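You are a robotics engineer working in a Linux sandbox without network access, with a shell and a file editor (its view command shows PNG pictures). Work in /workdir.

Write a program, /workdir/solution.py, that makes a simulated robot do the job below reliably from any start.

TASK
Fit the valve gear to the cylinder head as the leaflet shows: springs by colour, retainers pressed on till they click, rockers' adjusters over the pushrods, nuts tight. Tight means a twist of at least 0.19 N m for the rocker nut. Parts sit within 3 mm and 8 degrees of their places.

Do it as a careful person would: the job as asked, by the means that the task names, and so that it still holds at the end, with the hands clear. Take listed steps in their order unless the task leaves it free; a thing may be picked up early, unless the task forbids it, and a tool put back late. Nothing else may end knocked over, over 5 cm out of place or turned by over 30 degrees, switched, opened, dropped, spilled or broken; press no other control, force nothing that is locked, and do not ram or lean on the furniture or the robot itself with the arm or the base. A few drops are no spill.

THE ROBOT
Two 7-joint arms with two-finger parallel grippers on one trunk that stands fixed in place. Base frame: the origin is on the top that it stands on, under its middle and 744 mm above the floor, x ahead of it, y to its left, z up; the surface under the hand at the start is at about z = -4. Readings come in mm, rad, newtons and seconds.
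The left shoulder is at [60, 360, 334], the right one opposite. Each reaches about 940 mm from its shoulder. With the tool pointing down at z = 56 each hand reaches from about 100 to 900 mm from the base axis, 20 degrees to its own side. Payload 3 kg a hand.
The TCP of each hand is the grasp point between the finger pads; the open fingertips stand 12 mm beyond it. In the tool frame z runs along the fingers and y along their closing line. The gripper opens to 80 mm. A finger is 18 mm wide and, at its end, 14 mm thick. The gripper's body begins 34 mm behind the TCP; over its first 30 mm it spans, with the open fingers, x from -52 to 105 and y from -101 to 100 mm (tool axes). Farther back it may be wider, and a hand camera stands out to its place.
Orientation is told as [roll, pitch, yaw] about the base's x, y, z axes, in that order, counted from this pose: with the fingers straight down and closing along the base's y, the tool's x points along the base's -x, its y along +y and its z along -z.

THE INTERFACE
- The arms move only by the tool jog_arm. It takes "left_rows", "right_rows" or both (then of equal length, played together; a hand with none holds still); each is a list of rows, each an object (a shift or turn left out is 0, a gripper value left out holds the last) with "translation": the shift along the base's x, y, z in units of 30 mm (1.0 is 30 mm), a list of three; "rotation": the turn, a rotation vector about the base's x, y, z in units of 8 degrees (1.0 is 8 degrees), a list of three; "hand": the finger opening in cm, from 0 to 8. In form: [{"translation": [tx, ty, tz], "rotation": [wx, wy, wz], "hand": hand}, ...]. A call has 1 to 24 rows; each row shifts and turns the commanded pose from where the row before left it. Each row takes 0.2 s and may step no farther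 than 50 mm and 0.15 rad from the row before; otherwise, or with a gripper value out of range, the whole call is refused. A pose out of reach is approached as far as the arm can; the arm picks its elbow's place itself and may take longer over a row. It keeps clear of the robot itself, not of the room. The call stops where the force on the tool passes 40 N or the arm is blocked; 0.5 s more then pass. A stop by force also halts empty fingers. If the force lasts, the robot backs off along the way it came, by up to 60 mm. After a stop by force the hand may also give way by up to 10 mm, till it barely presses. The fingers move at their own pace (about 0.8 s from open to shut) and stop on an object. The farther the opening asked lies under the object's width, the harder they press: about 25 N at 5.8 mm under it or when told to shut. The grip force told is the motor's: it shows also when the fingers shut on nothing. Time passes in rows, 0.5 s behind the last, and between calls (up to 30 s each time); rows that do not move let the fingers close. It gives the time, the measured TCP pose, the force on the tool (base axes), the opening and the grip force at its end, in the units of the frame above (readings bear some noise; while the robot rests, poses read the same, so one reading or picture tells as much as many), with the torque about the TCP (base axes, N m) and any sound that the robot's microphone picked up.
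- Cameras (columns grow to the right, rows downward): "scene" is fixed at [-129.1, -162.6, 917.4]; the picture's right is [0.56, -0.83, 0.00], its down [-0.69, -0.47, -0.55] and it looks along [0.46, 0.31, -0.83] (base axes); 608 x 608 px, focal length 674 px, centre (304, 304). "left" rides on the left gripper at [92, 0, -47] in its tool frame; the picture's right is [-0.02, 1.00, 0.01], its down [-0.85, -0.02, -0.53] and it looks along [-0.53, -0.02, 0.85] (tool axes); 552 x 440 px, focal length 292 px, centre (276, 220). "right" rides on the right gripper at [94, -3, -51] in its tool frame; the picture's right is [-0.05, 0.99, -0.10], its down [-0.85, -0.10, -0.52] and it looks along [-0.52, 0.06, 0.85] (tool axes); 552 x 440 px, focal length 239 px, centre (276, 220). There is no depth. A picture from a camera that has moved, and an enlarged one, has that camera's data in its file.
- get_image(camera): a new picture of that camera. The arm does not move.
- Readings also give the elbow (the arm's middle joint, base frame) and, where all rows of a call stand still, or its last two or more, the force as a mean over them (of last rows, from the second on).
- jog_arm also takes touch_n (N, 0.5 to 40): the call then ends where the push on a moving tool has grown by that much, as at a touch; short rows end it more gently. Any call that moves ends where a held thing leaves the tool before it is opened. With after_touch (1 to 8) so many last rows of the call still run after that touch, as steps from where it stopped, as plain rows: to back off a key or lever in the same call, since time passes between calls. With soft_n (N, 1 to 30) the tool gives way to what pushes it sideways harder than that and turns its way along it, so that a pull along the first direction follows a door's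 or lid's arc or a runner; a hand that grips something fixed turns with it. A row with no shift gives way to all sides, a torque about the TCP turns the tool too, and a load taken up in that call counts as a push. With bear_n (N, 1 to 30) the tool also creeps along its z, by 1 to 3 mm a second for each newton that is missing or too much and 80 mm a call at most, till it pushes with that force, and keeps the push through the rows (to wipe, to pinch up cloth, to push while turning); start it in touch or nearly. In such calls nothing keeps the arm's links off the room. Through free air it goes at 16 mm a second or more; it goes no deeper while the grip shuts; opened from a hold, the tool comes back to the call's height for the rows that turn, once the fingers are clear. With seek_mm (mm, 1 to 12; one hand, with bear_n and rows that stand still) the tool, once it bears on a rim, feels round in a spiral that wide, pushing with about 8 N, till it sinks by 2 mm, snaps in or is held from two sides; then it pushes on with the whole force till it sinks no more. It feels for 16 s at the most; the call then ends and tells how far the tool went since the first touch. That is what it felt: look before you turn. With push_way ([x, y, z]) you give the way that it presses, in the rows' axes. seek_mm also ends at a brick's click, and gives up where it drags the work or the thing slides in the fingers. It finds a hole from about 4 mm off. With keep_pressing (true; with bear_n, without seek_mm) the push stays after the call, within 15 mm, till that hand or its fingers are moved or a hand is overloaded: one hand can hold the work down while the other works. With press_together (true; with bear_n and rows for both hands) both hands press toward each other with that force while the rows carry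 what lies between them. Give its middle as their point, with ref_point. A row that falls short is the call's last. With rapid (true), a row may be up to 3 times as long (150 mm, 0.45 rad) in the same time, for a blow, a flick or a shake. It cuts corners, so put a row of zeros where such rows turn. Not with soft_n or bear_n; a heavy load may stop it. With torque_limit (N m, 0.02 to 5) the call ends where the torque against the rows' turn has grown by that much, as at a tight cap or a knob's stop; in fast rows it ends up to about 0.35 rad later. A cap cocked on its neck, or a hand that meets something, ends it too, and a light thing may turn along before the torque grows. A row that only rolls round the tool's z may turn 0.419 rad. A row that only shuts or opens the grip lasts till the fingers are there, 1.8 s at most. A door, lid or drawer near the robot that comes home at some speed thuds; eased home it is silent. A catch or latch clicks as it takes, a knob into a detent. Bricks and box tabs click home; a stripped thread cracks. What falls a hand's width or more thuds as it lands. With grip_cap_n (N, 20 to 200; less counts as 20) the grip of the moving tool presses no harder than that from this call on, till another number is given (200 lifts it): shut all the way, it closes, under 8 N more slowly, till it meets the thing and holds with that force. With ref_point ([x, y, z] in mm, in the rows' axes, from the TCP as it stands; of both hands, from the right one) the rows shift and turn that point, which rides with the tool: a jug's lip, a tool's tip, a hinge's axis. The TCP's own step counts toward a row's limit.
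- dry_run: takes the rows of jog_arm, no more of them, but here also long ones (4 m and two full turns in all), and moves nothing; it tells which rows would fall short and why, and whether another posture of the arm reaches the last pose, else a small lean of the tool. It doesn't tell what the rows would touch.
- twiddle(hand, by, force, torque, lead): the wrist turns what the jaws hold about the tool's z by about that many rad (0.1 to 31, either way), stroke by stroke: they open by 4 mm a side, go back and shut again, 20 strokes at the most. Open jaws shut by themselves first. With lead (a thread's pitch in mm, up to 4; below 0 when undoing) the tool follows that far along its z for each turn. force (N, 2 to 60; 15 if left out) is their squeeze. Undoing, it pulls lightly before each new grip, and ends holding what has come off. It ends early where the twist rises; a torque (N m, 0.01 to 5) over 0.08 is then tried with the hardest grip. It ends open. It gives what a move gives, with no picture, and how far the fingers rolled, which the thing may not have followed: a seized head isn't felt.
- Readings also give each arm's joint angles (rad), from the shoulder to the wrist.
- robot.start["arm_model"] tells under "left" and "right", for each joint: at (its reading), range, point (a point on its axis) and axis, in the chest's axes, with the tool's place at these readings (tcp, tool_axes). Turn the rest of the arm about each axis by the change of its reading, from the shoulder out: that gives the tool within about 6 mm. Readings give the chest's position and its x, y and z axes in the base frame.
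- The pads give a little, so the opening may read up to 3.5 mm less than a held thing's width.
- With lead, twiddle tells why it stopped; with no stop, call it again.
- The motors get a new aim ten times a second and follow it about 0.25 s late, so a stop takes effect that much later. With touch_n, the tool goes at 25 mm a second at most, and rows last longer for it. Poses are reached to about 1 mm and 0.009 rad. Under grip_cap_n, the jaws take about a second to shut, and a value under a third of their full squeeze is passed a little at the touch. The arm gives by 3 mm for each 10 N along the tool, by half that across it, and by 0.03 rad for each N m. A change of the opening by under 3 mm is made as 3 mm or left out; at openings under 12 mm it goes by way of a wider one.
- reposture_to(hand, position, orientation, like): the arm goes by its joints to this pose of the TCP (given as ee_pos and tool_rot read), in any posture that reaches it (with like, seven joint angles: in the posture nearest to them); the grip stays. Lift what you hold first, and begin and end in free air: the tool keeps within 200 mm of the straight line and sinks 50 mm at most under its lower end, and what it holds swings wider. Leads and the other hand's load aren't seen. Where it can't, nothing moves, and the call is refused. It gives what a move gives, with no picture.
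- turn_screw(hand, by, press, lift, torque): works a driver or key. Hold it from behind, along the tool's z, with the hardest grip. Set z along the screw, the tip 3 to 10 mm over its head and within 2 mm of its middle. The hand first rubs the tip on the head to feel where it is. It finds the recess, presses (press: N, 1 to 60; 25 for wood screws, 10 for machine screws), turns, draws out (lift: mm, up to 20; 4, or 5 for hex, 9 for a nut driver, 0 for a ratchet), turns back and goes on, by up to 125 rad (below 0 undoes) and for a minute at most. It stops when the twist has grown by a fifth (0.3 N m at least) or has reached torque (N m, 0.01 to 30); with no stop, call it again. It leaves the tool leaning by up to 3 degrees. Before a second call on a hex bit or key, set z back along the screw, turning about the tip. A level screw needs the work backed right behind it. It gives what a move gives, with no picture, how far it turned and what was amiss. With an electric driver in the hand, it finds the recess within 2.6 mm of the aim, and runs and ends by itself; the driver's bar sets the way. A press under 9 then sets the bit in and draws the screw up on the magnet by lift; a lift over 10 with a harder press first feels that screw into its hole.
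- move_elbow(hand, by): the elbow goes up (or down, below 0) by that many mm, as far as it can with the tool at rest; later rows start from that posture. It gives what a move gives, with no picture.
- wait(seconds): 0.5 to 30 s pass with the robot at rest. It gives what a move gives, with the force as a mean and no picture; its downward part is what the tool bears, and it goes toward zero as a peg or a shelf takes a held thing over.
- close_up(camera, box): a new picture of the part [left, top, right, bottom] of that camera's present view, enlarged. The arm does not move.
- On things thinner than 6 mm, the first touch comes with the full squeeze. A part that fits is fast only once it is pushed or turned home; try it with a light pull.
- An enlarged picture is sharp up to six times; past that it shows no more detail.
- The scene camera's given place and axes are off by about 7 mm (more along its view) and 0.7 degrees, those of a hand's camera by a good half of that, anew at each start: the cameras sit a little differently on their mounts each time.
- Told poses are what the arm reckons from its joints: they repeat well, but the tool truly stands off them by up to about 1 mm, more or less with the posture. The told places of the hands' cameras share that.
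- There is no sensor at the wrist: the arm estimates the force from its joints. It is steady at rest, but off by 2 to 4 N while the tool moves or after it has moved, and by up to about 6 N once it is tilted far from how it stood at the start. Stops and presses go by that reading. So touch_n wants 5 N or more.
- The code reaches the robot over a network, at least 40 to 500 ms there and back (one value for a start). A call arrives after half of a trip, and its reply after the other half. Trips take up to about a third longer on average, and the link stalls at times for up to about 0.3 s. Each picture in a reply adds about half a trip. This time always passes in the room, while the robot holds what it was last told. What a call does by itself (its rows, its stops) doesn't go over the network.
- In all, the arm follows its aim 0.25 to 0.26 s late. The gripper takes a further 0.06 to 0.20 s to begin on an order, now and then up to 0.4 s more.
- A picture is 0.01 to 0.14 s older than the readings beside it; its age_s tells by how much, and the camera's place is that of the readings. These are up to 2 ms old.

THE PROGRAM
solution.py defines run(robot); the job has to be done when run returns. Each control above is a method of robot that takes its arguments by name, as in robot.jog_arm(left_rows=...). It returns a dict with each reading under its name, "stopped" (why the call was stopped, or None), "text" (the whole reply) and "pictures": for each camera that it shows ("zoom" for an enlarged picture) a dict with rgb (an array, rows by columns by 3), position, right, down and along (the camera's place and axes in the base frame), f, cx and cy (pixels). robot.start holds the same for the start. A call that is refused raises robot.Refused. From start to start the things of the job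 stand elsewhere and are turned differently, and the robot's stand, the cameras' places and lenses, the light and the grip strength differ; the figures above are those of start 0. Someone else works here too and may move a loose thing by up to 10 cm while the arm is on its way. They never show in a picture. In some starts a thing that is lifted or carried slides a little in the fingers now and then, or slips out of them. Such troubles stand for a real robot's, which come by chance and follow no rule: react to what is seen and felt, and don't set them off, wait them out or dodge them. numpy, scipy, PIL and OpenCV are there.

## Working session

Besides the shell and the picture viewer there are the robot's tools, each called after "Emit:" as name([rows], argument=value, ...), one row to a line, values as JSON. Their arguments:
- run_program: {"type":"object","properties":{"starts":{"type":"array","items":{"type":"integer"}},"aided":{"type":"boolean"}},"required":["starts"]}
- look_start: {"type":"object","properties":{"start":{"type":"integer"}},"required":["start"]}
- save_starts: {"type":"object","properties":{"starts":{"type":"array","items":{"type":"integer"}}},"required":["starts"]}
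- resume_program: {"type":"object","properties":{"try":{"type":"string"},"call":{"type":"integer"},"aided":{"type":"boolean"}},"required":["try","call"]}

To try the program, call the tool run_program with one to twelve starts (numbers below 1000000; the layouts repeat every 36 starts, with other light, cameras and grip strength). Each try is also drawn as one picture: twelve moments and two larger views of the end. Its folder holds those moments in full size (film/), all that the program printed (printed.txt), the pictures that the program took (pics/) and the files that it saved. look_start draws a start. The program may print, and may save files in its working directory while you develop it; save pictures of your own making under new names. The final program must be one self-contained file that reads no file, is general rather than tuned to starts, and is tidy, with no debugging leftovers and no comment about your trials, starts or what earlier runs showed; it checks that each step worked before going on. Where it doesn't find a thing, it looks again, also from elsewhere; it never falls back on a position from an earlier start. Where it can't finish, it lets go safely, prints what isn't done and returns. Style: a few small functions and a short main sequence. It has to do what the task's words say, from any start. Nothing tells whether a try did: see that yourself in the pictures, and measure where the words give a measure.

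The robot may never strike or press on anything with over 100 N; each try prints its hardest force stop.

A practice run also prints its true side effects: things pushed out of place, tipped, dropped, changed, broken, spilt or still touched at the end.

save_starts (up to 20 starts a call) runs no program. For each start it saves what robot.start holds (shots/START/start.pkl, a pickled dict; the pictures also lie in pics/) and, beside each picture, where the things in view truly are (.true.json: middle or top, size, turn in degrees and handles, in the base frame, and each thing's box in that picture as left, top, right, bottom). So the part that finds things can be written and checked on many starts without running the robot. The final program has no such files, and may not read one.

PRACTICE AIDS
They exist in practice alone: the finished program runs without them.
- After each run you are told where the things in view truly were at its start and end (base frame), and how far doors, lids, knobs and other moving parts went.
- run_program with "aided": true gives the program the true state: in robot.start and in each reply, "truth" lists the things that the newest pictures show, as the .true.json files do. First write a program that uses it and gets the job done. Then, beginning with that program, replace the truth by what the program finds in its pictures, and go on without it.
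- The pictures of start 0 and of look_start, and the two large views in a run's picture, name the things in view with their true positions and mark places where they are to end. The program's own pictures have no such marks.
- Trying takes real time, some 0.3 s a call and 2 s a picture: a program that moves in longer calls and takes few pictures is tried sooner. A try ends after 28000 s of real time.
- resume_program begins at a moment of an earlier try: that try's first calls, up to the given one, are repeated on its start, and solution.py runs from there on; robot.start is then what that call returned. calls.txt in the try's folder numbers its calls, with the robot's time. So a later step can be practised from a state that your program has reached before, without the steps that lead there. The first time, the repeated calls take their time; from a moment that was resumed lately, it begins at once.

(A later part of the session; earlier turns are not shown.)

```bash
cd /workdir; cat src/g_plan.py; cat dev/g5.py; cat dev/chaos.py; cat dev/wrap.py
```

```text
# ---------------------------------------------------------------- planning

PITCHES = (-0.3, -0.15, 0, 0.07, 0.15, 0.3, 0.45, 0.6, 0.7, 0.8, 0.86, 0.91, 0.95)
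REGRIP = 10


class Grip:
    """A hand's pose at a part, and the part in the hand's frame as the shut fingers will hold it."""

    def __init__(self, bench, part, hand, cost):
        def breadth(pose, reach, depth=12):
            x, y, z = apply(pose, points[abs(points[:, 1]) < 13 * bench.scale]).T
            return 2 * abs(y[(abs(x) < reach) & (z > -depth)]).max(initial=0)

        points = bench.shapes[part.kind].points
        self.part, self.hand, self.cost = part, hand, cost + 1.5 * np.arccos(min(hand[2, 2], 1))
        self.held = part.at(inv(hand) @ frame(part.place) @ squared(part, hand[:3, 1]))
        if not part.sided and self.held.pose[2, 2] < 0:
            self.held.pose = self.held.pose @ turned(y=np.pi)
        self.width, self.span = breadth(inv(hand) @ part.pose, 13.5), breadth(self.held.pose, 9)
        self.firm = self.span > 0.965 * breadth(self.held.pose, np.inf, np.inf)


def cheapest(options, surcharge):
    """The best of the (cost, ...) options, or an endless cost alone. The surcharge is reckoned only where it matters."""
    heap = [(cost, n, False, option) for n, (cost, *option) in enumerate(options)]
    heapq.heapify(heap)
    while heap and heap[0][0] < np.inf:
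        cost, n, complete, option = heapq.heappop(heap)
        if complete:
            return cost, *option
        heapq.heappush(heap, (cost + surcharge(*option), n, True, option))
    return np.inf,


def chosen(plan):
    log('ranked', round(plan[0], 1))  # dev
    if plan[0] == np.inf:
        raise Trouble("no free way was found")
    return plan[1:]


def level_hand(closing):
    """The most upright hand that closes along this line."""
    pose, x = np.eye(4), unit(np.cross(closing, UP))
    pose[:3, :3] = np.c_[x, closing, np.cross(x, closing)]
    return pose


def squared(part, closing):
    """The part's attitude once pads that close along this line have turned it to face them."""
    pose = frame(-part.place) @ part.pose
    if part.kind != "rocker":
        pose = pose @ turned(z=np.arctan2(-closing @ pose[:3, 0], closing @ pose[:3, 1]))
    face = max((sign * axis for axis in pose[:3, :3].T for sign in (1, -1)), key=closing.dot)
    return frame(turn=np.cross(face, closing) / np.sinc(np.arccos(min(face @ closing, 1)) / np.pi)) @ pose


def off_floor(hand, floor):
    return shifted(z=max(floor + 1.7 - apply(hand, box(-9, 9, -28, 28, -12, 0))[:, 2].min(), 0)) @ hand


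def closing_lines(part):
    """The lines along which the fingers can close across a part, with their costs. A skew one turns the part."""
    axis = part.pose[:3, 1 if part.kind == "rocker" else 2]
    if abs(axis[2]) > 0.98:
        from_foot = np.arctan2(part.place[1] - np.copysign(354, part.place[1]), part.place[0] - 60)
        return [(turned(z=from_foot + angle)[:3, 1], 0) for angle in np.arange(24) * np.pi / 12]
    return [(apply(turned(z=angle + skew), unit(np.cross(axis, UP))), 25 * abs(skew)) for angle in (0, np.pi) for skew in (0, 0.35, -0.35)]


def side_grips(bench, part):
    """Grips across the part's axis: deep ones, shallow ones and ones that spare the mat's edge."""
    floor, top = bench.points(part)[:, 2].min(), apply(part.pose, bench.shapes[part.kind].solids[0])[:, 2].max()
    by_edge = floor + 5 < bench.board and norm(bench.mat - part.place, axis=1).min() < 35
    for closing, cost in closing_lines(part):
        level, axis = level_hand(closing), squared(part, closing)[:3, 2]
        x, _, z = axis @ level[:3, :3]
        for pitch in {*PITCHES, np.clip(np.arctan(x / (z + 1e-9)), PITCHES[0], PITCHES[-1]).round(2)}:
            hand = level @ turned(y=pitch)
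            pad = axis @ hand[:3, :3] * (1, 0, 1) * (HOLD[part.kind] * bench.scale + 6)
            if part.kind not in ("rocker", "nut") and pad[2] < 0:
                pad = -pad
            hand = off_floor(frame(part.place) @ hand @ frame(pad + 6 * UP), floor)
            yield Grip(bench, part, hand, cost)
            yield Grip(bench, part, off_floor(hand, top - 6.7), cost + 6 + 6 * abs(pitch))
            if by_edge:
                yield from (Grip(bench, part, frame(aside * level[:3, 0]) @ hand, cost + 4) for aside in (-4.5, 4.5))
            if by_edge and bench.board < top - 6.7:
                yield Grip(bench, part, off_floor(hand, bench.board - 0.5), cost + 6)


def shoulder_grips(bench, part):
    """Grips along a rocker, on the strips of its boss that the arms leave free."""
    own = apply(part.pose, bench.shapes["rocker"].points)
    face = apply(part.pose, bench.scale * np.mgrid[-9.75:10:0.5, 0:1, -8.5:9].reshape(3, -1).T)
    for sign, pitch, aside in itertools.product((1, -1), PITCHES, np.arange(-17.5, 18, 0.7)):
        hand = frame(part.place) @ level_hand(sign * part.pose[:3, 1]) @ turned(y=pitch) @ shifted(x=aside)
        x, y, z = apply(inv(hand), own).T
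        depth = z[(abs(x) < 9.2) & (abs(y) > 13 * bench.scale)].max(initial=-6)
        hand = off_floor(hand @ shifted(z=10.8 + depth), own[:, 2].min())
        x, _, z = apply(inv(hand), face).T
        overlap = np.mean((abs(x) < 9) & (z > -11.3))
        if overlap > 0.06:
            yield Grip(bench, part, hand, 0.8 / overlap)


def grips(bench, part):
    across = [grip for grip in side_grips(bench, part) if grip.firm]
    return across + list(shoulder_grips(bench, part)) if part.kind == "rocker" else across


def is_ready(held):
    """Whether a part lies in the hand the way it can be fitted."""
    return held.lean < 0.2 and (held.kind != "rocker" or abs(held.pose[1, 0]) > 0.9)


def resting_pitch(held):
    """The pitch of the hand that brings the held part nearest to upright."""
    return np.clip(np.arctan2(-held.pose[0, 2], held.pose[2, 2]), *((-0.7, 1.28) if held.kind == "pushrod" else (-0.4, 0.95)))


def release(bench, held, pitch):
    """The cost of letting a part go at this pitch, and the hand's pose from the spot. A quarter turn left costs two grips."""
    part = held.at(turned(y=pitch) @ held.pose)
    hand = shifted(-part.place[0], 0, -apply(part.pose, bench.shapes[held.kind].corners)[:, 2].min()) @ turned(y=pitch)
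    fall, on_end = distance(hand, off_floor(hand, -1)), abs(part.pose[2, 1]) * (held.kind == "rocker")
    turns = np.searchsorted(RIGHTING[held.kind], part.lean)
    return 5 * part.lean + 2 * REGRIP * turns + 30 * on_end + 0.5 * fall ** 2, off_floor(hand, -1)


def route(bench, arm, goal, rise=30):
    """The poses by which a hand comes to a goal: in the lane, high above the goal and just above it."""
    hover = arm.pushed_out(shifted(z=bench.lane - goal[2, 3]) @ goal, 305)
    lane = arm.pushed_out(frame((min(hover[0, 3], 380), hover[1, 3], bench.lane), yaw_of(goal) * UP))
    return [arm.drawn_in(lane), hover, arm.above(goal, min(rise, bench.lane - goal[2, 3]))]


def gripper_boxes(gap):
    """The low and high corners of boxes round the gripper's half at +y: finger, body, plug, camera and wrist."""
    g = gap / 2
    return np.array([[(-9, g, -12), (9, g + 14, 35)], [(-10, g + 4, 6), (10, g + 20, 35)],
                     [(-11, g + 4, 15), (11, g + 26, 35)], [(-21, -101, 34), (21, 101, 110)],
                     [(21, -17, 43), (52, 17, 110)], [(-108, -22, 33), (-21, 22, 110)],
                     [(-55, -39, 110), (55, 39, 290)], [(-39, -55, 110), (39, 55, 290)]])


def hand_distances(hand, gap, points):
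    """How far each nearby point lies outside the hand's boxes; below zero, inside."""
    local = apply(inv(hand), points)
    local[:, 1] = abs(local[:, 1])
    local = local[(abs(local - (-30, 0, 130)) < (115, 130, 175)).all(1)]
    beyond = np.array([np.maximum(low - local, local - high) for low, high in gripper_boxes(gap)])
    return (norm(np.maximum(beyond, 0), axis=2) + np.minimum(beyond.max(2), 0)).min(0)


def clearance(bench, hand, gap, points):
    """How far the hand stays from the points, and all of it but the fingers from the table."""
    lowest = apply(hand, np.vstack([box(*corners.T.ravel()) for corners in gripper_boxes(gap)[3:]]))[:, 2].min()
    return min(hand_distances(hand, gap, points).min(initial=30), lowest - bench.floor_under(hand))


def ranked_postures(bench, arm, goal, obstacles):
    """The (cost, posture) choices in which the arm can set out from the lane to the goal, the best first."""
    path, swings = route(bench, arm, goal) + [goal], np.array([0, 0.7, -0.7, 1.4, -1.4])
    steps, misses = [arm.postures(path[0], swings)], []
    for pose in paced(path, 40):
        postures, miss = arm.chain.reach(steps[-1], pose)
        steps, misses = steps + [postures], misses + [miss]
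    postures, other = np.vstack(steps), next(other for other in bench.arms if other is not arm)
    balls = arm.chain.balls(postures)
    spare = np.min([300 * np.minimum(postures - arm.chain.low, arm.chain.high - postures).min(1),
                    norm(balls[:, :3, None] - balls[:, None, 7:], axis=3).min((1, 2)) - 127,
                    norm(balls[:, 3:, None] - other.chain.balls(other.at_rest)[0], axis=3).min((1, 2)) - 148,
                    obstacles.query(balls[:, 3:9], distance_upper_bound=120)[0].min(1) - 58,
                    balls[..., 2].min(1) - bench.board - 60], 0).reshape(-1, len(swings)).min(0)
    costs = np.where((spare > 3) & (np.max(misses, 0) < 1), 25 / abs(spare) + 1.5 * abs(swings), np.inf)
    return [(costs[n], steps[0][n]) for n in np.argsort(costs)]


def crowding(bench, arm, goal, gap, obstacles):
    """A cost that grows as the arm, on its way to the goal, comes near other things or the ends of its joints.
    The last bit of the way is felt, so as a last resort the hand's roomy boxes may graze something there."""
    room = clearance(bench, goal, gap, obstacles.data)
    if room < -3:
        return np.inf
    lane, hover, near = route(bench, arm, goal)
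    passed = [blend(near, hover, share) for share in (0.2, 0.45, 0.7)] + [blend(hover, lane, n / 3) for n in range(4)]
    way = min(clearance(bench, pose, gap, obstacles.data) for pose in passed)
    if way <= 1:
        return np.inf
    cost = 15 / min(room, way) if room > 1 else 90 - 30 * room
    return cost + np.sqrt((hand_distances(goal, gap, bench.cloths) < 3).sum()) + ranked_postures(bench, arm, goal, obstacles)[0][0]


def free_stroke(bench, arm, hand):
    """How far the hand can turn clockwise from this pose."""
    def is_free(angle):
        return hand_distances(hand @ turned(z=-angle), 36, bench.leaflet).min(initial=30) > 8

    return max(itertools.takewhile(is_free, np.arange(0, arm.wrist(hand) + 2.4, 0.2)), default=0)


def fitting_hands(bench, arm, seat, held):
    """The (cost, arm, pose) options for a hand that has the held part in its seat."""
    for angle in [0] if seat.step == "rocker" else np.arange(24) * np.pi / 12:
        hand = bench.seated(seat).pose @ turned(z=angle) @ inv(held.pose)
        if seat.step == "nut":
            cost = 12 / (free_stroke(bench, arm, hand) + 0.01)
        else:
            cost = 1 + hand[:3, 0] @ bench.head[:3, :3] @ seat.place / 100 + hand[:3, 0] @ bench.head[:3, 1] * seat.place[1] / 60
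        yield max(cost, 0) + arm.strain(hand), arm, hand


def plan_drop(bench, options, gap):
    """The best of the (cost, arm, pose) options for a hand that brings a part."""
    obstacles = bench.obstacles()
    return cheapest(options, lambda arm, hand: crowding(bench, arm, hand, gap + 8, obstacles))


def rate_seat(bench, seat):
    """Notes how hard it is for each arm to fit the part, for each way round that it can hold a rocker."""
    for arm, angle in itertools.product(bench.arms, (np.pi / 2, -np.pi / 2) if seat.step == "rocker" else [0]):
        held = Part(seat.kind, frame(-(HOLD[seat.kind] * bench.scale + 12) * UP, -angle * UP))
        options = fitting_hands(bench, arm, seat, held) if arm.radius(bench.seated(seat).pose) > 308 else []
        seat.costs[arm, angle] = plan_drop(bench, options, np.ptp(bench.shapes[seat.kind].corners[:, 0]))[0]


def fitting_cost(arm, seat, held):
    angle = -np.copysign(np.pi / 2, held.pose[1, 0]) * (seat.step == "rocker")
    return seat.costs.get((arm, angle), np.inf) + 25 * held.lean if is_ready(held) else np.inf


def handover_cost(seat):
    return REGRIP + min(seat.costs.values(), default=0)


def pick_options(bench, seat, parts):
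    for part in parts:
        for grip in grips(bench, part):
            pitches = resting_pitch(grip.held), np.arcsin(-grip.hand[2, 0])
            indirect = handover_cost(seat) + min(release(bench, grip.held, pitch)[0] for pitch in pitches)
            for arm in bench.arms:
                cost = grip.cost + arm.strain(grip.hand) + (arm is not bench.active) + 10 * max(SURE - part.merit, 0)
                cost += min(fitting_cost(arm, seat, grip.held), indirect)
                yield from ((cost + 9 / margin, arm, grip.hand, grip.width + margin, grip) for margin in (6, 12))


def plan_pick(bench, seat, parts):
    """The cost, the arm, its pose, the opening and the grip with which to take one of the parts for this seat."""
    obstacles = {part: bench.obstacles(part) for part in parts if part.kind == seat.kind}
    return cheapest(pick_options(bench, seat, obstacles),
                    lambda arm, hand, gap, grip: crowding(bench, arm, hand, gap, obstacles[grip.part]))


def drag_options(bench, seat, part, obstacles):
    """The (cost, arm, pose, shift, part) options for shut fingertips that rest on a part and draw it into the open."""
    others, points = copy.copy(bench), bench.points(part)
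    others.loose = [other for other in bench.loose if other is not part]
    top = np.r_[part.place[:2], points[norm((points - part.place)[:, :2], axis=1) < 12, 2].max()]
    for shift in (30 * turned(z=angle)[:3, 0] for angle in np.arange(10) * np.pi / 5):
        room = [obstacles.query(points + share * shift)[0].min() for share in np.linspace(0, 1, 7)]
        if min(room[1:]) > min(room[0], 5):
            after = min(plan_pick(others, seat, [part.at(frame(shift) @ part.pose)])[0], 150 - room[-1])
            for arm, yaw, pitch, lead in itertools.product(bench.arms, np.arange(24) * np.pi / 12, PITCHES[::2], (0, 0.2)):
                hand = frame(top + lead * shift, yaw * UP) @ turned(y=pitch) @ shifted(x=-9 * np.sign(pitch), z=12)
                yield after + 5 * abs(pitch) + 10 * lead + arm.strain(hand), arm, hand, frame(shift), part


def plan_drag(bench, seat, parts):
    """The best way to draw a well seen part for this seat aside. One that stands tall would tip instead."""
    obstacles = {part: bench.obstacles(part) for part in parts
                 if part.kind == seat.kind and len(part.views) > 1 and np.ptp(bench.points(part)[:, 2]) < 31 * bench.scale}
    return cheapest((option for part in obstacles for option in drag_options(bench, seat, part, obstacles[part])),
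                    lambda arm, hand, shift, part: max(crowding(bench, arm, pose, 0, obstacles[part]) for pose in (hand, shift @ hand)))


def hemmed_in(bench, seats):
    """The loose parts that will be much harder to take once these seats are filled, each with a seat of its kind."""
    later = copy.copy(bench)
    later.record(bench.fitted + seats)
    for part in bench.loose:
        seat = Seat(part.kind, 0)
        if seat.step != seats[0].step and distance(part.pose, bench.head) < 240:
            cost = plan_pick(later, seat, [part])[0]
            if cost > REGRIP + 8 and cost > plan_pick(bench, seat, [part])[0] + 8:
                yield seat, part


def free_spots(bench, seat):
    """Roomy places on the mat, with their costs."""
    spots = bench.bare[cKDTree(bench.bare).query_ball_point(bench.bare, 25, return_length=True) > 53]
    spots = spots[np.unique((spots / 25).round(), axis=0, return_index=True)[1]]
    room = cKDTree(np.vstack([bench.obstacles().data, bench.cloths])[:, :2]).query(spots[:, :2])[0]
    room -= norm(bench.shapes[seat.kind].corners[:, :2], axis=1).max()
    return [(120 / free + 3 * sum(norm(spot - used) < 50 for used in seat.rests), spot) for free, spot in zip(room, spots) if free > 5]


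def onward_cost(bench, seat, spot, yaw):
    """How hard it is to bring a part that stands at this spot to its seat."""
    def strain(arm, angle):
        return arm.strain(frame(spot + 20 * UP, (yaw + angle if angle else arm.easy_yaw(spot)) * UP))

    return min((cost + 3 * strain(*way) + 2 * (way[0] is not bench.active) for way, cost in seat.costs.items()), default=0)


def resting_hands(bench, arm, seat):
    """The (cost, arm, pose) options for a hand that stands the held part on the mat."""
    yaw = np.arctan2(-arm.held.pose[0, 1], arm.held.pose[1, 1])
    stands = [(cost + onward_cost(bench, seat, spot, yaw + angle) + arm.strain(frame(spot, angle * UP)), frame(spot, angle * UP))
              for cost, spot in free_spots(bench, seat) for angle in np.arange(12) * np.pi / 6]
    for pitch in {*PITCHES, resting_pitch(arm.held)}:
        risk, hand = release(bench, arm.held, pitch)
        for cost, stand in heapq.nsmallest(250, stands, key=lambda option: option[0]):
            yield cost + risk + arm.strain(stand @ hand), arm, stand @ hand


from g1 import *
np.set_printoptions(precision=2,suppress=True,linewidth=200)
def state(run,st):
    b,_,T=bench_for(run,0); d=pickle.load(open(f"runs/{run}/state_{st}.pkl","rb")); vars(b).update(d); b.loose=[Part(*p) for p in d['loose']]; b.active=b.arms[0]; b.record([Seat(f[0],f[2]) for f in d['fitted']]); return b
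def one(a):
    run,st,kind='044_start46','spring3','blue spring'; pose=frame((312.2,354.5,20.7),a*UP)@turned(y=1.56)
    b=state(run,st); T=Part(kind,pose,.7); b.loose=[p for p in b.loose if p.kind!=kind]+[T]; seat=Seat(kind,int(st[-1])-1); rate_seat(b,seat)
    t0=time.time(); pl=plan_pick(b,seat,b.loose); s=f'{a:.2f} pick {pl[0]:.0f}'
    if pl[0]>60:
        pl=plan_drag(b,seat,b.loose); s+=f'  drag {pl[0]:.0f} {len(pl)>1 and (pl[1].side,pl[2][:3,3],pl[2][:3,2],pl[2][:3,1],pl[3][:3,3])} {time.time()-t0:.0f}'
    return s
if __name__=='__main__':
  with mp.Pool(2) as P:
    for s in P.imap(one,np.arange(12)*np.pi/6): print(s,flush=True)

_rng=None; _seize=seize; _drops=[]; _fill2=fill; _bad=set()
def seize(bench, arm, grip):
    global _rng
    _rng=_rng or np.random.default_rng(int(abs(bench.head[1,3])*1000))
    _seize(bench, arm, grip); k=arm.held.kind
    if grip.hand[2,3]<bench.board+75 and len(_drops)<6 and (_rng.random()<0.13 and _drops.count(k)<2 or k=='pushrod' and k not in _drops):
        _drops.append(k); lane,hover,near=route(bench,arm,grip.hand)
        if _rng.random()<0.75: arm.go(hover); arm.go(blend(near,hover,_rng.uniform(.3,.9)))
        log('PRINT CHAOS',k,arm.pose[:3,3].round()); arm.open(arm.gap+4); arm.open(0)
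        raise Trouble('the part slipped out of the fingers')
def fill(b, seat):
    if ({'retainer':'spring','nut':'rocker'}.get(seat.step),seat.station) in _bad: return
    try: _fill2(b, seat)
    except (RuntimeError,Trouble) as e:
        if 'calls' in str(e): raise
        _bi.print('FAIL',seat,e); log('PRINT FAIL'); _bad.add((seat.step,seat.station))


# ======== dev recorder (not part of the final program)
import pickle as _pk, time as _tm, traceback as _tb, builtins as _bi
_real_run = run
_LOG = None
def log(*a):
    if _LOG: _bi.print(*a, file=_LOG, flush=True)
class _Rec:
    def __init__(s, robot):
        s._r = robot; s.start = robot.start; s.Refused = robot.Refused; s.n = 0
        s.f = open('replies.pkl', 'wb'); s.save('start', {}, robot.start)
    def save(s, name, k, o):
        d = dict(o); d['pictures'] = {c: {a: b for a, b in p.items() if a != 'rgb'} for c, p in (o.get('pictures') or {}).items()}
        _pk.dump((s.n, name, k, d), s.f); s.f.flush()
    def __getattr__(s, name):
        def call(**k):
            if s.n > 2400: raise RuntimeError('dev cap: calls')
            try:
                o = getattr(s._r, name)(**k)
            except s._r.Refused as e:
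                s.n += 1; s.save(name, k, {'refused': str(e)}); log(f'  #{s.n} {name} REFUSED {e}'); raise
            s.n += 1; s.save(name, k, o)
            h = k.get('hand') or k.get('camera') or ('left' if 'left_rows' in k else 'right')
            extra = [l[:150] for l in o['text'].split('\n') if not l.startswith(('left_', 'right_', 'chest', 'time_s', 'left joints', 'right joints'))]
            kk = {a: b for a, b in k.items() if not a.endswith('_rows') and a not in ('hand', 'camera')}
            if h + '_ee_pos' in o and name != 'get_image':
                log(f"  #{s.n} {name[:3]} {h[0]} t={o['time_s']} {kk or ''} {o[h+'_ee_pos']} {o[h+'_tool_rot']} F{o[h+'_wrist_force']} Tz{o[h+'_torque'][2]} g{o[h+'_finger_gap']}/{o[h+'_grasp_force']}", *extra)
            else:
                log(f'  #{s.n} {name} {h[0]}', *(extra if name == 'dry_run' else []))
            if h + '_ee_pos' in o: s.last = o
            if name == 'get_image' and o.get('truth') and _KIND and h != 'scene' and s.last[h + '_finger_gap'] > 3:
                T = [t for t in o['truth'] if _NAMES.get(t['name']) == _KIND[-1]]
                T = sorted(T, key=lambda t: norm(np.subtract(t['centre'], s.last[h + '_ee_pos'])[:2]))[:1]
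                log('     TRUE', *[(t['centre'], t['yaw'], t['tilt']) for t in T])
            return o
        return call
def run(robot):
    global _LOG
    _LOG = open('log.txt', 'w'); np.set_printoptions(precision=2, suppress=True, linewidth=200)
    said = []
    def pr(*a):
        log('PRINT', *a); said.append((len(_KIND), a[0]))
        if a[0].startswith(('Stopped', 'Not done')): _bi.print(a[0])
        if said.count(said[-1]) > 5: raise RuntimeError('dev cap: ' + a[0])
    globals()['print'] = pr
    try:
        _real_run(_Rec(robot))
    except Exception:
        log(_tb.format_exc()); _bi.print('CRASH', _tb.format_exc().split('\n')[-2])
    log('cpu', _tm.process_time())

_KIND = []
_NAMES = {'red valve spring':'red spring','blue valve spring':'blue spring','spring retainer':'retainer','rocker nut':'nut','pushrod':'pushrod','rocker arm':'rocker'}
_fill, _prepare = fill, prepare
def fill(b, seat):
    if any((f.step, f.station) == (seat.step, seat.station) for f in b.fitted): return
    skip = '_ONLY' in globals() and not _ONLY(b, seat)
    if skip and _KIND: return
    _KIND.append(seat.kind); n = b.arms[0].robot.n
    log('=====', seat, 'call', n, 't', b.active.reply['time_s'])
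    d = {k: getattr(b, k) for k in ('head', 'scale', 'leaflet', 'cloths', 'rack', 'mat', 'bare', 'wall', 'colours', 'counted')}
    d.update(loose=[(p.kind, p.pose, p.merit) for p in b.loose], fitted=[(f.kind, f.step, f.station) for f in b.fitted], active=b.arms.index(b.active), call=n, **{a.side: (a.mount, a.gain) for a in b.arms})
    _pk.dump(d, open(f'state_{seat.step}{seat.station + 1}.pkl', 'wb'))
    if len(_KIND) == 1: _pk.dump(d, open('cal.pkl', 'wb'))
    if not skip: _fill(b, seat)
def prepare(b):
    if '_STATE' not in globals(): return _prepare(b)
    import base64, zlib
    d = _pk.loads(zlib.decompress(base64.b64decode(_STATE))); vars(b).update(d)
    b.loose = [Part(*p) for p in d['loose']]; b.active = b.arms[d['active']]; b.shapes = part_shapes(b.scale); b.record([Seat(f[0], f[2]) for f in d['fitted']])
    for a in b.arms: a.mount, a.gain = d[a.side]
_stand_clear = stand_clear
def stand_clear(b):
    _stand_clear(b)
    r = b.arms[0].robot; c = r.start['pictures'].get('scene') or r.get_image(camera='scene')['pictures']['scene']
    for name, P in (('leaflet', b.leaflet[b.leaflet[:, 2] < 240]), ('end', apply(b.head, b.body.corners))):
        if (name == 'end') == bool(b.fitted) and len(P):
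            q = (P - c['position']) @ np.c_[c['right'], c['down'], c['along']]; px = np.clip(q[:, :2] / q[:, 2:] * c['f'] + (c['cx'], c['cy']), 0, 607)
            cv2.imwrite(name + '.png', r.close_up(camera='scene', box=[*px.min(0).astype(int).tolist(), *px.max(0).astype(int).tolist()])['pictures']['zoom']['rgb'][..., ::-1])
def nut_yaw(b, arm, seat):
    r = arm.robot
    if not r.start.get('truth'): return
    c = r.start['pictures'].get('scene') or r.get_image(camera='scene')['pictures']['scene']; P = b.seated(seat).place
    o = r.close_up(camera=arm.side, box=[100, 200, 450, 439])
    log('NUT', *[(t['centre'][2], t['yaw']) for t in o.get('truth') or [] if t['name'] == 'rocker nut' and norm(np.subtract(t['centre'], P)[:2]) < 9])
```

```bash
cd /workdir; cat src/b_parts.py src/d_find.py
```

```text
# ---------------------------------------------------------------- the parts, in nominal mm
# The head's origin is the middle of its deck: x along the studs, y toward the pushrods.
# A part's origin is its middle, z up as it is fitted; a rocker's adjuster lies at +y.

STATIONS = (-78, -26, 26, 78)
SPAN = 32
LABEL_Y = -51.6
DECK = 46
BOARD = 11.5
TIGHT = 0.21


def head_solids():
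    solids = [box(-115.5, 115.5, -57.7, 57.7, -DECK, 0), box(-122.8, 122.8, -52, 64.8, -5.8, -3.3)]
    for x in STATIONS:
        solids += [box(x - 13.5, x + 13.5, -11.8, 11.8, 0, 40), drum(x, 0, 4, 40, 69),
                   box(x - 13.5, x - 10.6, -11.8, 11.8, 40, 43.2), box(x + 10.6, x + 13.5, -11.8, 11.8, 40, 43.2),
                   drum(x, -SPAN, 3.5, 5, 45), lathe(x, -SPAN, (7.6, 0), (7.6, 8.4), (5.8, 11.3)),
                   drum(x, SPAN, 6.5, -0.1, 0.02), box(x - 10.8, x + 10.8, -56.1, -47.2, -0.1, 0.1)]
    return solids


def rocker_solids():
    solids = [box(-10, 10, -12, 12, -9, 9), drum(0, 0, 4.5, -9.02, 9.02),
              lathe(0, -SPAN, (5.4, -2.6), (6.9, -0.6), (6.9, 4.3), (5.4, 6.3)),
              lathe(0, SPAN, (5.1, -2.3), (6.1, -0.8), (6.1, 5.6), (5.1, 7.1)),
              drum(0, SPAN, 5.9, 7.1, 11.1, sides=6), drum(0, SPAN, 2.9, 11.1, 14.3, sides=10)]
    return solids + [np.vstack([box(-5.7, 5.7, 11.9 * s, 12 * s, -4, 7.5), box(-4.3, 4.3, 29 * s, 29.1 * s, -0.7, 5.6)])
                     for s in (-1, 1)]


SPRING = [drum(0, 0, 11.75, -16.9, 16.9), drum(0, 0, 8.2, -16.92, 16.92)]
SOLIDS = {
    "red spring": SPRING,
    "blue spring": SPRING,
    "retainer": [lathe(0, 0, (11.72, -4.5), (12.25, -4), (12.25, 4), (11.72, 4.5)), drum(0, 0, 5.07, -4.52, 4.52)],
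    "pushrod": [lathe(0, 0, (5, -33), (6, -32), (6, 32), (5, 33))],
    "rocker": rocker_solids(),
    "nut": [drum(0, 0, 12.5, -3, 9), drum(0, 0, 8, -9, -3), drum(0, 0, 5, -9.02, 9.02)],
}
# A standing pushrod's sides mirror what is round them, so it is known by its top.
ROD_TOP = lathe(0, 0, (6, 24), (6, 32), (5, 33))
# Per step: the seat's y and z on the head, how far above it the part comes free, and how far it may rest when let go.
STEPS = {"spring": (-SPAN, 17, 46, 2.5), "retainer": (-SPAN, 38.5, 12, 4), "pushrod": (SPAN, 11, 22, 2.5),
         "rocker": (0, 49, 30, 2), "nut": (0, 67, 12, 9.6)}
# How far above an upright part's middle the fingertips hold it.
HOLD = {"red spring": 6, "blue spring": 6, "retainer": -2.5, "pushrod": 18, "rocker": -3, "nut": -0.5}
# The leans up to which a part that is let go comes to stand, and to rest on its side.
RIGHTING = {"red spring": [0.42], "blue spring": [0.42], "retainer": [0.8, 1.86], "pushrod": [0.06],
            "rocker": [0.65, 2.22], "nut": [0.45, 2.02]}
# Mean and spread of log red/green, log green/blue and log brightness, against the grey of the deck.
TINTS = {
    "red spring": ((0.72, 0.06, -0.4), (0.2, 0.14, 0.6)),
    "blue spring": ((-0.38, -0.5, -0.4), (0.14, 0.15, 0.6)),
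    "retainer": ((-0.04, -0.1, -0.5), (0.05, 0.08, 0.5)),
    "pushrod": ((0.02, 0.06, -0.1), (0.05, 0.08, 0.4)),
    "rocker": ((0.01, 0.04, -0.22), (0.05, 0.08, 0.52)),
    "nut": ((0.17, 0.72, -0.1), (0.1, 0.22, 0.6)),
    "glare": ((-0.03, 0.08, 0.36), (0.05, 0.2, 0.17)),
    "unchanged": ((0, 0, 0), (0.04, 0.07, 0.15)),
    "paper": ((0.0, 0.02, 0.3), (0.06, 0.09, 0.3)),
    "red cloth": ((0.65, 0.12, -0.3), (0.16, 0.1, 0.7)),
    "blue cloth": ((-0.24, -0.33, -0.6), (0.09, 0.11, 0.7)),
    "mat": ((-0.19, 0.1, -0.25), (0.05, 0.07, 0.5)),
}


def part_shapes(scale):
    shapes = {kind: Shape([scale * solid for solid in solids], 1.5) for kind, solids in SOLIDS.items()}
    return shapes | {"rod top": Shape([scale * ROD_TOP], 1.0, floor=24.2 * scale)}


# ---------------------------------------------------------------- finding loose parts

class Part:
    """A sided part has a top. A retainer's faces look alike, so its top is known only once it has failed to click."""

    def __init__(self, kind, pose, merit=0.0, views=(), sided=False):
        self.kind, self.pose, self.merit, self.views = kind, pose, merit, list(views)
        self.sided = sided or kind in ("rocker", "nut")

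    @property
    def place(self):
        return self.pose[:3, 3]

    @property
    def lean(self):
        """How far the part is from standing the way it is fitted."""
        return np.arccos(np.clip(self.pose[2, 2] if self.sided else abs(self.pose[2, 2]), -1, 1))

    def at(self, pose):
        return Part(self.kind, pose, sided=self.sided)

    def follow(self, earlier):
        """Takes over from an earlier sighting what the pictures can't show."""
        if self.kind == earlier.kind == "retainer":
            self.pose = self.pose @ turned(x=np.pi * (self.pose[:3, 2] @ earlier.pose[:3, 2] < 0))
            self.sided = earlier.sided
        return self


def peaks(score, count, floor=0.0):
    rows, cols = np.nonzero((score >= cv2.dilate(score, np.ones((9, 9)))) & (score > floor))
    return np.c_[cols, rows][np.argsort(-score[rows, cols])[:count]]


def spots(image, size):
    return cv2.GaussianBlur(image, (0, 0), size) - cv2.GaussianBlur(image, (0, 0), 2 * size)


def silhouette(view, shape, pose, margin=0):
    """A mask of the shape as the view has it, and the pixel of the mask's corner."""
    corners = [view.pixels(apply(pose, solid)) for solid in shape.solids]
    low, high = (np.clip(f(np.vstack(corners), axis=0), -200, 800).astype(int) for f in (np.min, np.max))
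    mask = np.zeros((high - low + 2 * margin + 2)[::-1], np.uint8)
    for pixels in corners:
        cv2.fillConvexPoly(mask, cv2.convexHull(np.int32((pixels - low + margin) * 8)), 1, shift=3)
    return mask, low - margin


def attitudes(kind):
    """The ways in which a loose part can lie."""
    lying = turned(x=np.pi / 2)
    if kind == "rocker":
        return [turned(z=a) @ turned(y=roll) for a in np.arange(16) * np.pi / 16 for roll in (0, np.pi / 2)]
    return [np.eye(4)] + [turned(z=a) @ lying for a in np.arange(16) * np.pi / (8 if kind == "nut" else 16)]


def covering_poses(view, like, shape, poses):
    """Each pose shifted to where the shape best covers a patch of colour, and the contrast there."""
    padded = cv2.copyMakeBorder(like, 300, 500, 300, 400, cv2.BORDER_CONSTANT, value=0.3)
    for pose in poses:
        slack = int(10 * view.focal / distance(view.pose, pose))
        mask, corner = silhouette(view, shape, pose, 5)
        rim = cv2.dilate(mask, np.ones((9, 9))) - mask
        (left, top), (rows, cols) = corner + 300 - slack, np.add(mask.shape, 2 * slack)
        score = cv2.matchTemplate(padded[top:top + rows, left:left + cols],
                                  np.float32(mask / max(mask.sum(), 1) - rim / max(rim.sum(), 1)), cv2.TM_CCORR)
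        _, best, _, at = cv2.minMaxLoc(score)
        place = view.on_level([view.pixels(pose[:3, 3]) + at - slack], pose[2, 3])[0]
        yield best, frame(place - pose[:3, 3]) @ pose


def part_guesses(view, kind, shape, ground):
    """Rough poses of parts of one kind, each with its contrast."""
    like = view.semblance(kind)
    size = view.focal / (view.pose[2, 3] - ground)
    patches = spots(like * view.clear(), 5 * size)
    resting = [(attitude, ground - apply(attitude, shape.corners)[:, 2].min()) for attitude in attitudes(kind)]
    for seed in peaks(patches, 25, 0.08):
        if in_work_area(view.on_level([seed], ground + 20)[0]):
            poses = [frame(view.on_level([seed], z)[0]) @ attitude for attitude, z in resting]
            first, *others = covering_poses(view, like, shape, poses)
            yield from (found for found in (first, max(others, key=lambda f: f[0])) if found[0] > 0.33)
            if kind == "pushrod":
                half = shape.corners[:, 2].max()
                yield 3 * patches[seed[1], seed[0]], frame(view.on_level([seed], ground + 4 + 2 * half)[0] - half * UP)


def in_work_area(place):
    from_foot = np.abs(place[:2]) - (60, 357)
    on_robot = norm(from_foot) < 110 or (abs(from_foot) < (102, 95)).all() or norm(place[:2]) < 85
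    return 30 < place[0] < 700 and abs(place[1]) < 740 and not on_robot


def colour_share(kind, points, views):
    """How much of what the views show at these points has the kind's colour."""
    shares = [likeness(view.colours(view.pixels(points)), kind)[view.shows(points)] for view in views]
    return np.concatenate(shares + [[0.0]]).mean()


def contrast(kind, shape, pose, view):
    """How much more the part's silhouette has its colour than the rim round it."""
    mask, corner = silhouette(view, shape, pose, 6)
    rim = cv2.dilate(mask, np.ones((11, 11))) - cv2.dilate(mask, np.ones((3, 3)))
    shares = []
    for area in (mask, rim):
        pixels = np.argwhere(area)[::3, ::-1] + corner
        pixels = pixels[(pixels >= 0).all(1) & (pixels < view.rgb.shape[1::-1]).all(1)]
        pixels = pixels[view.unhanded[pixels[:, 1], pixels[:, 0]] > 0]
        shares.append(view.semblance(kind, (pixels[:, 1], pixels[:, 0])).sum() / (len(pixels) + 1))
    return shares[0] - shares[1]


def fit_part(kind, shapes, pose, views, sway=0.12):
    """The part near a pose, with a merit from its edges and its colour."""
    shape, sway = (shapes["rod top"], 0) if kind == "pushrod" and pose[2, 2] > 0.95 else (shapes[kind], sway)
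    views = sorted(views, key=lambda view: distance(view.pose, pose))
    views = list(itertools.islice((view for view in views if view.shows(apply(pose, shape.points[::9])).mean() > 0.3), 4))
    if not views:
        return Part(kind, pose)
    reaches = np.geomspace(max(4, 5 * views[0].focal / distance(views[0].pose, pose)), 1.7, 6)
    pose, support = fit(shape, pose, views, [3, 3, 3, sway, sway, 0.1 * (kind == "rocker")], reaches)
    merit = support * np.clip(0.4 + 1.3 * np.mean([contrast(kind, shape, pose, view) for view in views]), 0, 1)
    if kind == "rocker":
        locknut = shape.solids[4] * (0.7, 1, 1)
        merit += 0.3 * np.subtract(*[colour_share("nut", apply(pose, locknut * (1, end, 1)), views) for end in (1, -1)])
    return Part(kind, pose, merit, views)


def lookalikes(kind):
    """Rounds of turns after which a part looks much the same."""
    if kind == "rocker":
        rolls = [turned(z=end) @ turned(y=roll) for end in (0, np.pi) for roll in np.arange(8) * np.pi / 4]
        return [rolls, [turned(x=pitch) for pitch in (-0.25, 0, 0.25)], rolls[:8]]
    leans = [turned(0.7 * np.cos(a), 0.7 * np.sin(a)) for a in np.arange(6) * np.pi / 3]
    return [[]] if kind == "pushrod" else [leans, [turned(x=np.pi)]]


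def settle(part, shapes, views):
    """The best of the poses that the part might be mistaken for."""
    def best(poses):
        return max([part] + [fit_part(part.kind, shapes, pose, views) for pose in poses], key=lambda rival: rival.merit)

    if part.merit < 0.5:
        part = best(shifted(x, y) @ part.pose for x, y in ((6, 0), (-6, 0), (0, 6), (0, -6)))
    if part.kind not in ("rocker", "pushrod"):
        part = best(frame(part.place + z * UP) for z in (-10, -4, 2))
        part = best(frame(part.place) @ attitude for attitude in attitudes(part.kind)[1::2] if part.merit < 0.5)
    for turns in lookalikes(part.kind):
        part = best(part.pose @ turn for turn in turns)
        part = best(shifted(z=z) @ part.pose for z in (-5, 5))
    if part.kind != "rocker" and part.lean < 0.35:
        part = fit_part(part.kind, shapes, frame(part.place), views, sway=0)
    return part


def head_guesses(view, level=52):
    """Poses of the head from rows of four evenly spaced bores or labels."""
    r, g, b = np.log(view.rgb + 25).transpose(2, 0, 1)
    size = 4 * view.focal / (view.pose[2, 3] - level)
    for score, y in ((-spots(r + g + b, size), SPAN), (spots(r + b - 2 * g, size) + abs(spots(r - b, size)), LABEL_Y)):
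        points = view.on_level(peaks(score, 40), level)
            scale = norm(b - a) / np.ptp(STATIONS)
            if 0.85 < scale < 1.15 and all(norm(points - a - t * (b - a), axis=1).min() < 4 for t in (1 / 3, 2 / 3)):
                yield frame((a + b) / 2, np.arctan2(*(b - a)[1::-1]) * UP, scale) @ shifted(y=-y)


def calibrate(shape, poses, views, spread, reaches):
    """Fits a camera's mount along with a shape's place, yaw and size. Gives support, mount and the first pose."""
    def placed(pose, x):
        return pose @ frame(x[6:9], x[9] * UP, 1 + x[10])

    def sighting(pose, view):
        return shape, view, lambda x: view.pose @ inv(view.pose @ frame(x[:3], x[3:6])) @ placed(pose, x)

    best, support = adjust([sighting(pose, view) for pose, view in zip(poses, views)], spread, reaches)
    return support, frame(best[:3], best[3:6]), placed(poses[0], best)


def large_patches(view, kind):
    patch = cv2.morphologyEx(np.uint8(likeness(view.rgb, kind) > 0.4) * view.clear(), cv2.MORPH_CLOSE, np.ones((7, 7)))
    mask = np.zeros_like(patch)
    for line in cv2.findContours(patch, cv2.RETR_EXTERNAL, cv2.CHAIN_APPROX_SIMPLE)[0]:
        if cv2.contourArea(line) > 1500:
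            cv2.fillPoly(mask, [cv2.convexHull(line) if kind == "paper" else line], 1)
    return mask


def bulk(views, kind, table, height):
    """Points on the outside of what the views' large patches of one colour may be, sloping away from the robot."""
    axes = np.arange(150, 720, 10), np.arange(-780, 780, 10), table + np.arange(10, height, 10)
    grid = np.stack(np.meshgrid(*axes, indexing="ij"), -1)
    votes = np.zeros((2, *grid.shape[:3]))
    for view in views:
        pixels = np.float32(view.pixels(grid)).reshape(len(grid), -1, 2)
        mask, clear = large_patches(view, kind), cv2.erode(view.clear(), np.ones((21, 21)), borderValue=0)
        votes += [cv2.remap(m * clear, pixels, None, cv2.INTER_NEAREST).reshape(grid.shape[:3]) for m in (mask, 1 - mask)]
    full = np.logical_and.accumulate(votes[1] <= 0.3 * votes[0], axis=2)
    foot = cv2.morphologyEx(np.uint8(full[..., 0] & (votes[0, ..., 0] > 0)), cv2.MORPH_OPEN, np.ones((3, 3)))
    full &= grid[..., 2] - table < 19 * (np.cumsum(foot, 0) * foot)[..., None]
    return grid[full & ~ndimage.binary_erosion(full)]
```

```bash
cd /workdir; cat src/e_arm.py
```

```text
# ---------------------------------------------------------------- the arms

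class Trouble(Exception):
    """A step did not work."""


class Chain:
    """An arm's joints. The methods take many postures at once."""

    def __init__(self, start, side):
        model, chest = start["arm_model"][side], np.array(start["chest axes"])
        self.points, self.axes = model["point"] @ chest + start["chest position"], model["axis"] @ chest
        self.at, self.tool = model["at"], hand_pose(start, side)
        self.low, self.high = np.transpose(model["range"])

    def forward(self, postures):
        """The hand's poses, and a point on each joint's axis and its direction."""
        links = np.tile(np.eye(4), (len(postures), 7, 1, 1))
        turns = (postures - self.at)[..., None] * self.axes
        links[..., :3, :3] = Rotation.from_rotvec(turns.reshape(-1, 3)).as_matrix().reshape(-1, 7, 3, 3)
        links[..., :3, 3] = self.points - (links[..., :3, :3] @ self.points[..., None])[..., 0]
        for n in range(1, 7):
            links[:, n] = links[:, n - 1] @ links[:, n]
        points, axes = ((links[..., :3, :3] @ v[..., None])[..., 0] for v in (self.points, self.axes))
        return links[:, 6] @ self.tool, points + links[..., :3, 3], axes

    def reach(self, postures, goal, steps=3, free=1):
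        """The postures after the least motion that takes the hand to the goal, and by how many mm they miss it."""
        for _ in range(steps):
            hands, points, axes = self.forward(postures)
            turn = Rotation.from_matrix(goal[:3, :3] @ hands[:, :3, :3].swapaxes(1, 2)).as_rotvec()
            error = np.c_[goal[:3, 3] - hands[:, :3, 3], 300 * turn]
            slopes = np.concatenate([np.cross(axes, hands[:, None, :3, 3] - points), 300 * axes], 2) * free
            change = (slopes @ np.linalg.solve(slopes.swapaxes(1, 2) @ slopes + 30 * np.eye(6), error[..., None]))[..., 0]
            postures = postures + change / np.maximum(2 * abs(change).max(1, keepdims=True), 1)
        return postures, norm(error, axis=1)

    def balls(self, postures):
        """The middles of balls, 55 mm in radius, in the shoulder (3), elbow (2), forearm (2) and wrist (5)."""
        hands, points, axes = self.forward(postures)
        shoulder, elbow, wrist = points[:, 1], points[:, 3], points[:, 5]
        return np.stack([shoulder + aside * axes[:, 1] for aside in (-65, 0, 65)]
                        + [elbow + aside * axes[:, 3] for aside in (-60, 60)]
                        + [wrist + share * (elbow - wrist) - aside * axes[:, 5]
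                           for share, aside in ((0.6, 0), (0.3, 55), (0, 78), (0, 0))]
                        + [(hands @ (0, 0, z, 1))[:, :3] for z in (150, 200, 250)], 1)


class Arm:
    KEEP_OUT = 320

    def __init__(self, robot, side):
        self.robot, self.side, self.reply = robot, side, robot.start
        self.sign = 1 if side == "left" else -1
        self.shoulder = np.array([60.0, 360.0 * self.sign])
        self.aim, self.chain = self.pose, Chain(robot.start, side)
        self.parked = frame((290, 710 * self.sign, 300), 0.2 * self.sign * UP)
        self.at_rest = self.postures(self.parked, [-1.15])
        self.mount, self.gain, self.held = np.eye(4), np.float32(1), None
        self.sure, self.clicked, self.failures = False, False, []

    @property
    def pose(self):
        return hand_pose(self.reply, self.side)

    @property
    def gap(self):
        return self.reply[self.side + "_finger_gap"]

    @property
    def joints(self):
        return np.array(self.reply[self.side + "_joint angles"])

    @property
    def push(self):
        return self.reply[self.side + "_wrist_force"][2]

    def radius(self, pose):
        return norm(pose[:2, 3] - self.shoulder)

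    def easy_yaw(self, place):
        """The yaw that leaves the wrist in the middle of its range."""
        x, y = place[:2] - self.shoulder
        return np.arctan2(y, x) - self.sign * np.pi / 4

    def wrist(self, pose):
        return (yaw_of(pose) - self.easy_yaw(pose[:3, 3]) + np.pi) % (2 * np.pi) - np.pi

    def strain(self, pose):
        """A cost that grows toward the ends of the reach and near poses that have failed."""
        radius = self.radius(pose @ shifted(z=180))
        spare = np.array([radius - 205 - 0.45 * min(pose[2, 3], 150), 790 - radius, 360 + self.sign * pose[1, 3],
                          60 * (2.75 - abs(self.wrist(pose)))])
        failed = sum(weight / (1 + norm(turn_between(pose, other)) / 0.1 + distance(pose, other) / 4)
                     for other, weight in self.failures if distance(pose, other) < 25)
        return (30 / spare).sum() + failed if spare.min() > 0 else np.inf

    def pushed_out(self, pose, radius=KEEP_OUT):
        return frame([*(pose[:2, 3] - self.shoulder) * max(radius / self.radius(pose) - 1, 0), 0]) @ pose

    def above(self, pose, rise):
        """The pose, raised. Close to the arm's foot the way up leans away from it."""
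        return self.pushed_out(shifted(z=rise) @ pose, min(self.radius(pose) + 0.33 * rise, 160))

    def drawn_in(self, pose):
        """The pose, brought near enough to the shoulder for the elbow to swing freely."""
        home = np.array([340, self.shoulder[1], pose[2, 3]]) - pose[:3, 3]
        return next(near for near in (frame(share * home) @ pose for share in np.linspace(0, 1, 41)) if self.radius(near) < 430)

    def way(self, start, goal):
        """Poses from start to goal that go round the arm's own foot and keep the wrist in range."""
        ends = np.array([[*p[:3, 3], self.wrist(p), *turn_between(turned(z=yaw_of(p)), p)] for p in (start, goal)])
        radius = min(self.KEEP_OUT, self.radius(start), self.radius(goal))
        poses = []
        for state in np.linspace(*ends, 7)[1:]:
            place = self.pushed_out(frame(state[:3]), radius)[:3, 3]
            poses.append(frame(place, state[4:]) @ turned(z=state[3] + self.easy_yaw(place)))
        return poses

    def postures(self, pose, swings):
        """The arm's postures for an upright hand, with the upper arm rolled by each of the swings."""
        azimuth = self.sign * self.easy_yaw(pose[:3, 3]) + np.pi / 4
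        seeds = [(-azimuth - swing, -0.3, swing, 2.5, swing / 2, 0.9, self.sign * self.wrist(pose) - np.pi / 4) for swing in swings]
        return self.chain.reach(np.array(seeds), pose, 10, np.arange(7)[:, None] != 2)[0]

    def rows(self, poses):
        return {self.side + "_rows": [
            {"translation": ((b[:3, 3] - a[:3, 3]) / 30).tolist(), "rotation": (np.degrees(turn_between(a, b)) / 8).tolist()}
            for a, b in zip([self.aim] + poses, poses)]}

    def rehearse(self, poses):
        return self.robot.dry_run(**self.rows(poses))["text"]

    def jog(self, poses, **how):
        self.note(self.robot.jog_arm(**self.rows(poses), **how), poses[-1])

    def note(self, reply, aim):
        """Keeps the reckoned aim of the motors near to what the arm reads."""
        self.reply = reply
        arrived = not reply["stopped"] and distance(aim, self.pose) < 3
        self.aim = blend(aim, self.pose, 0.4) if arrived else self.pose
        self.clicked |= any(sound in reply.get("heard", "") for sound in ("snap", "click"))
        if self.gap < 4:
            self.held = None

    def follow(self, poses, step=36.0, **how):
        """Moves through the poses. Tells whether it got to the end or was stopped."""
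        poses = paced([self.aim] + poses, step)
        for first in range(0, len(poses), 24):
            chunk = poses[first:first + 24]
            self.jog(chunk, **how)
            if self.reply["stopped"]:
                return False
            if distance(chunk[-1], self.pose) > (5 if "short" in self.reply["text"] else 13):
                raise Trouble(f"the {self.side} arm fell short")
        return True

    def go(self, *poses, step=36.0, **how):
        if not self.follow(list(poses), step, **how):
            raise Trouble(self.reply["stopped"])

    def travel(self, goal, *beyond):
        self.go(*self.way(self.aim, goal), *beyond)

    def feel(self, goal, step=5.0, force=9):
        """A slow straight move that ends at a touch. Tells whether it got to the goal."""
        return self.follow([goal], step, touch_n=force)

    def lower(self, height, slack):
        """Creeps down to a height, and on after an early touch that gives way. Tells whether it got there."""
        stop = np.inf
        while not self.feel(shifted(z=height - self.aim[2, 3]) @ self.aim, 1.4, 6):
            if not height + slack < self.aim[2, 3] < stop - 1.5:
                return False
            stop = self.aim[2, 3]
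        return True

    def rise(self, by):
        if by > 0:
            self.go(shifted(z=by) @ self.aim, step=10)

    def wriggle(self, radius):
        """Feels for the way in on a slowly sinking spiral."""
        self.jog([frame(min(n / 6, 1) * radius * turned(z=0.8 * n)[:3, 0] - 0.2 * n * UP) @ self.aim for n in range(2, 20)], touch_n=14)
        self.aim = self.pose

    def twist(self, way_in, torque):
        """Goes the way in, then turns clockwise slowly. Tells whether it met the torque."""
        self.jog(way_in + [way_in[-1] @ turned(z=-0.04 * n) for n in range(1, 11)], torque_limit=float(torque))
        return "torque" in (self.reply["stopped"] or "")

    def wrench(self, torque):
        """Twists what stands between the fingers, with the hardest grip."""
        start, gap = self.aim, self.gap
        self.open(0)
        met = self.twist([self.aim], torque)
        self.open(gap)
        self.go(start)
        return met

    def grind(self, top, force, torque):
        """Twists with the fingertips pressed on a face. Also gives how far the hand has drifted along its x and y."""
        self.go(shifted(z=2.5) @ top)
        idle = self.push
        self.jog(paced([self.aim, shifted(z=-7) @ top], 0.9))
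        start, pressed = self.pose, shifted(z=-np.clip((force + idle - self.push) / 2.6, 1, 4.5)) @ self.aim
        met = not self.reply["stopped"] and self.twist(paced([self.aim, pressed], 1.2), torque)
        drift = (inv(start) @ self.pose)[:2, 3]
        self.jog(paced([self.aim, shifted(z=5 if self.reply["stopped"] else 14) @ self.aim], 4))
        self.aim = self.pose
        return met, drift

    def roll(self, angle):
        self.jog([self.aim @ turned(z=a) for a in np.linspace(0, angle, int(abs(angle) / 0.38) + 2)[1:]])

    def twiddle(self, by, lead):
        """Spins a nut between the fingers. Tells whether it has run home."""
        reply = self.robot.twiddle(hand=self.side, by=float(by), lead=float(lead), torque=0.1)
        self.note(reply, hand_pose(reply, self.side))
        return "twist" in (reply["stopped"] or "")

    def open(self, gap):
        """Moves the fingers. Tells whether that went without a stop."""
        self.held = None
        self.note(self.robot.jog_arm(**{self.side + "_rows": [{"hand": float(np.clip(gap, 0, 80)) / 10}]}), self.aim)
        return not self.reply["stopped"]

    def adopt(self, posture, slack=0.25):
        """Swings the elbow into a posture, bit by bit, so that the hand stays where it is."""
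        start, aim, step = self.joints, self.aim, 0.4 if self.aim[2, 3] < 280 else 0.8
        if abs(posture - start).max() > slack:
            with contextlib.suppress(self.robot.Refused):
                for like in np.linspace(start, posture, int(abs(posture - start).max() / step) + 2)[1:]:
                    self.note(self.robot.reposture_to(
                        hand=self.side, position=aim[:3, 3].tolist(), like=like.tolist(),
                        orientation=Rotation.from_matrix(aim[:3, :3]).as_euler("xyz").tolist()), aim)

    def relax(self, slack=0.9):
        if self.radius(self.aim) > 440:
            self.go(self.drawn_in(self.aim))
        self.adopt(self.postures(self.aim, [0])[0], slack)

    def park(self):
        """Gets out of the other arm's way, with the bulge of the shoulder turned aside."""
        if distance(self.parked, self.pose) > 20:
            self.relax()
            self.travel(self.parked)
        self.adopt(self.at_rest[0], 0.5)

    def picture(self):
        return View(self.robot.get_image(camera=self.side)["pictures"][self.side], self.pose, self.gap)
```

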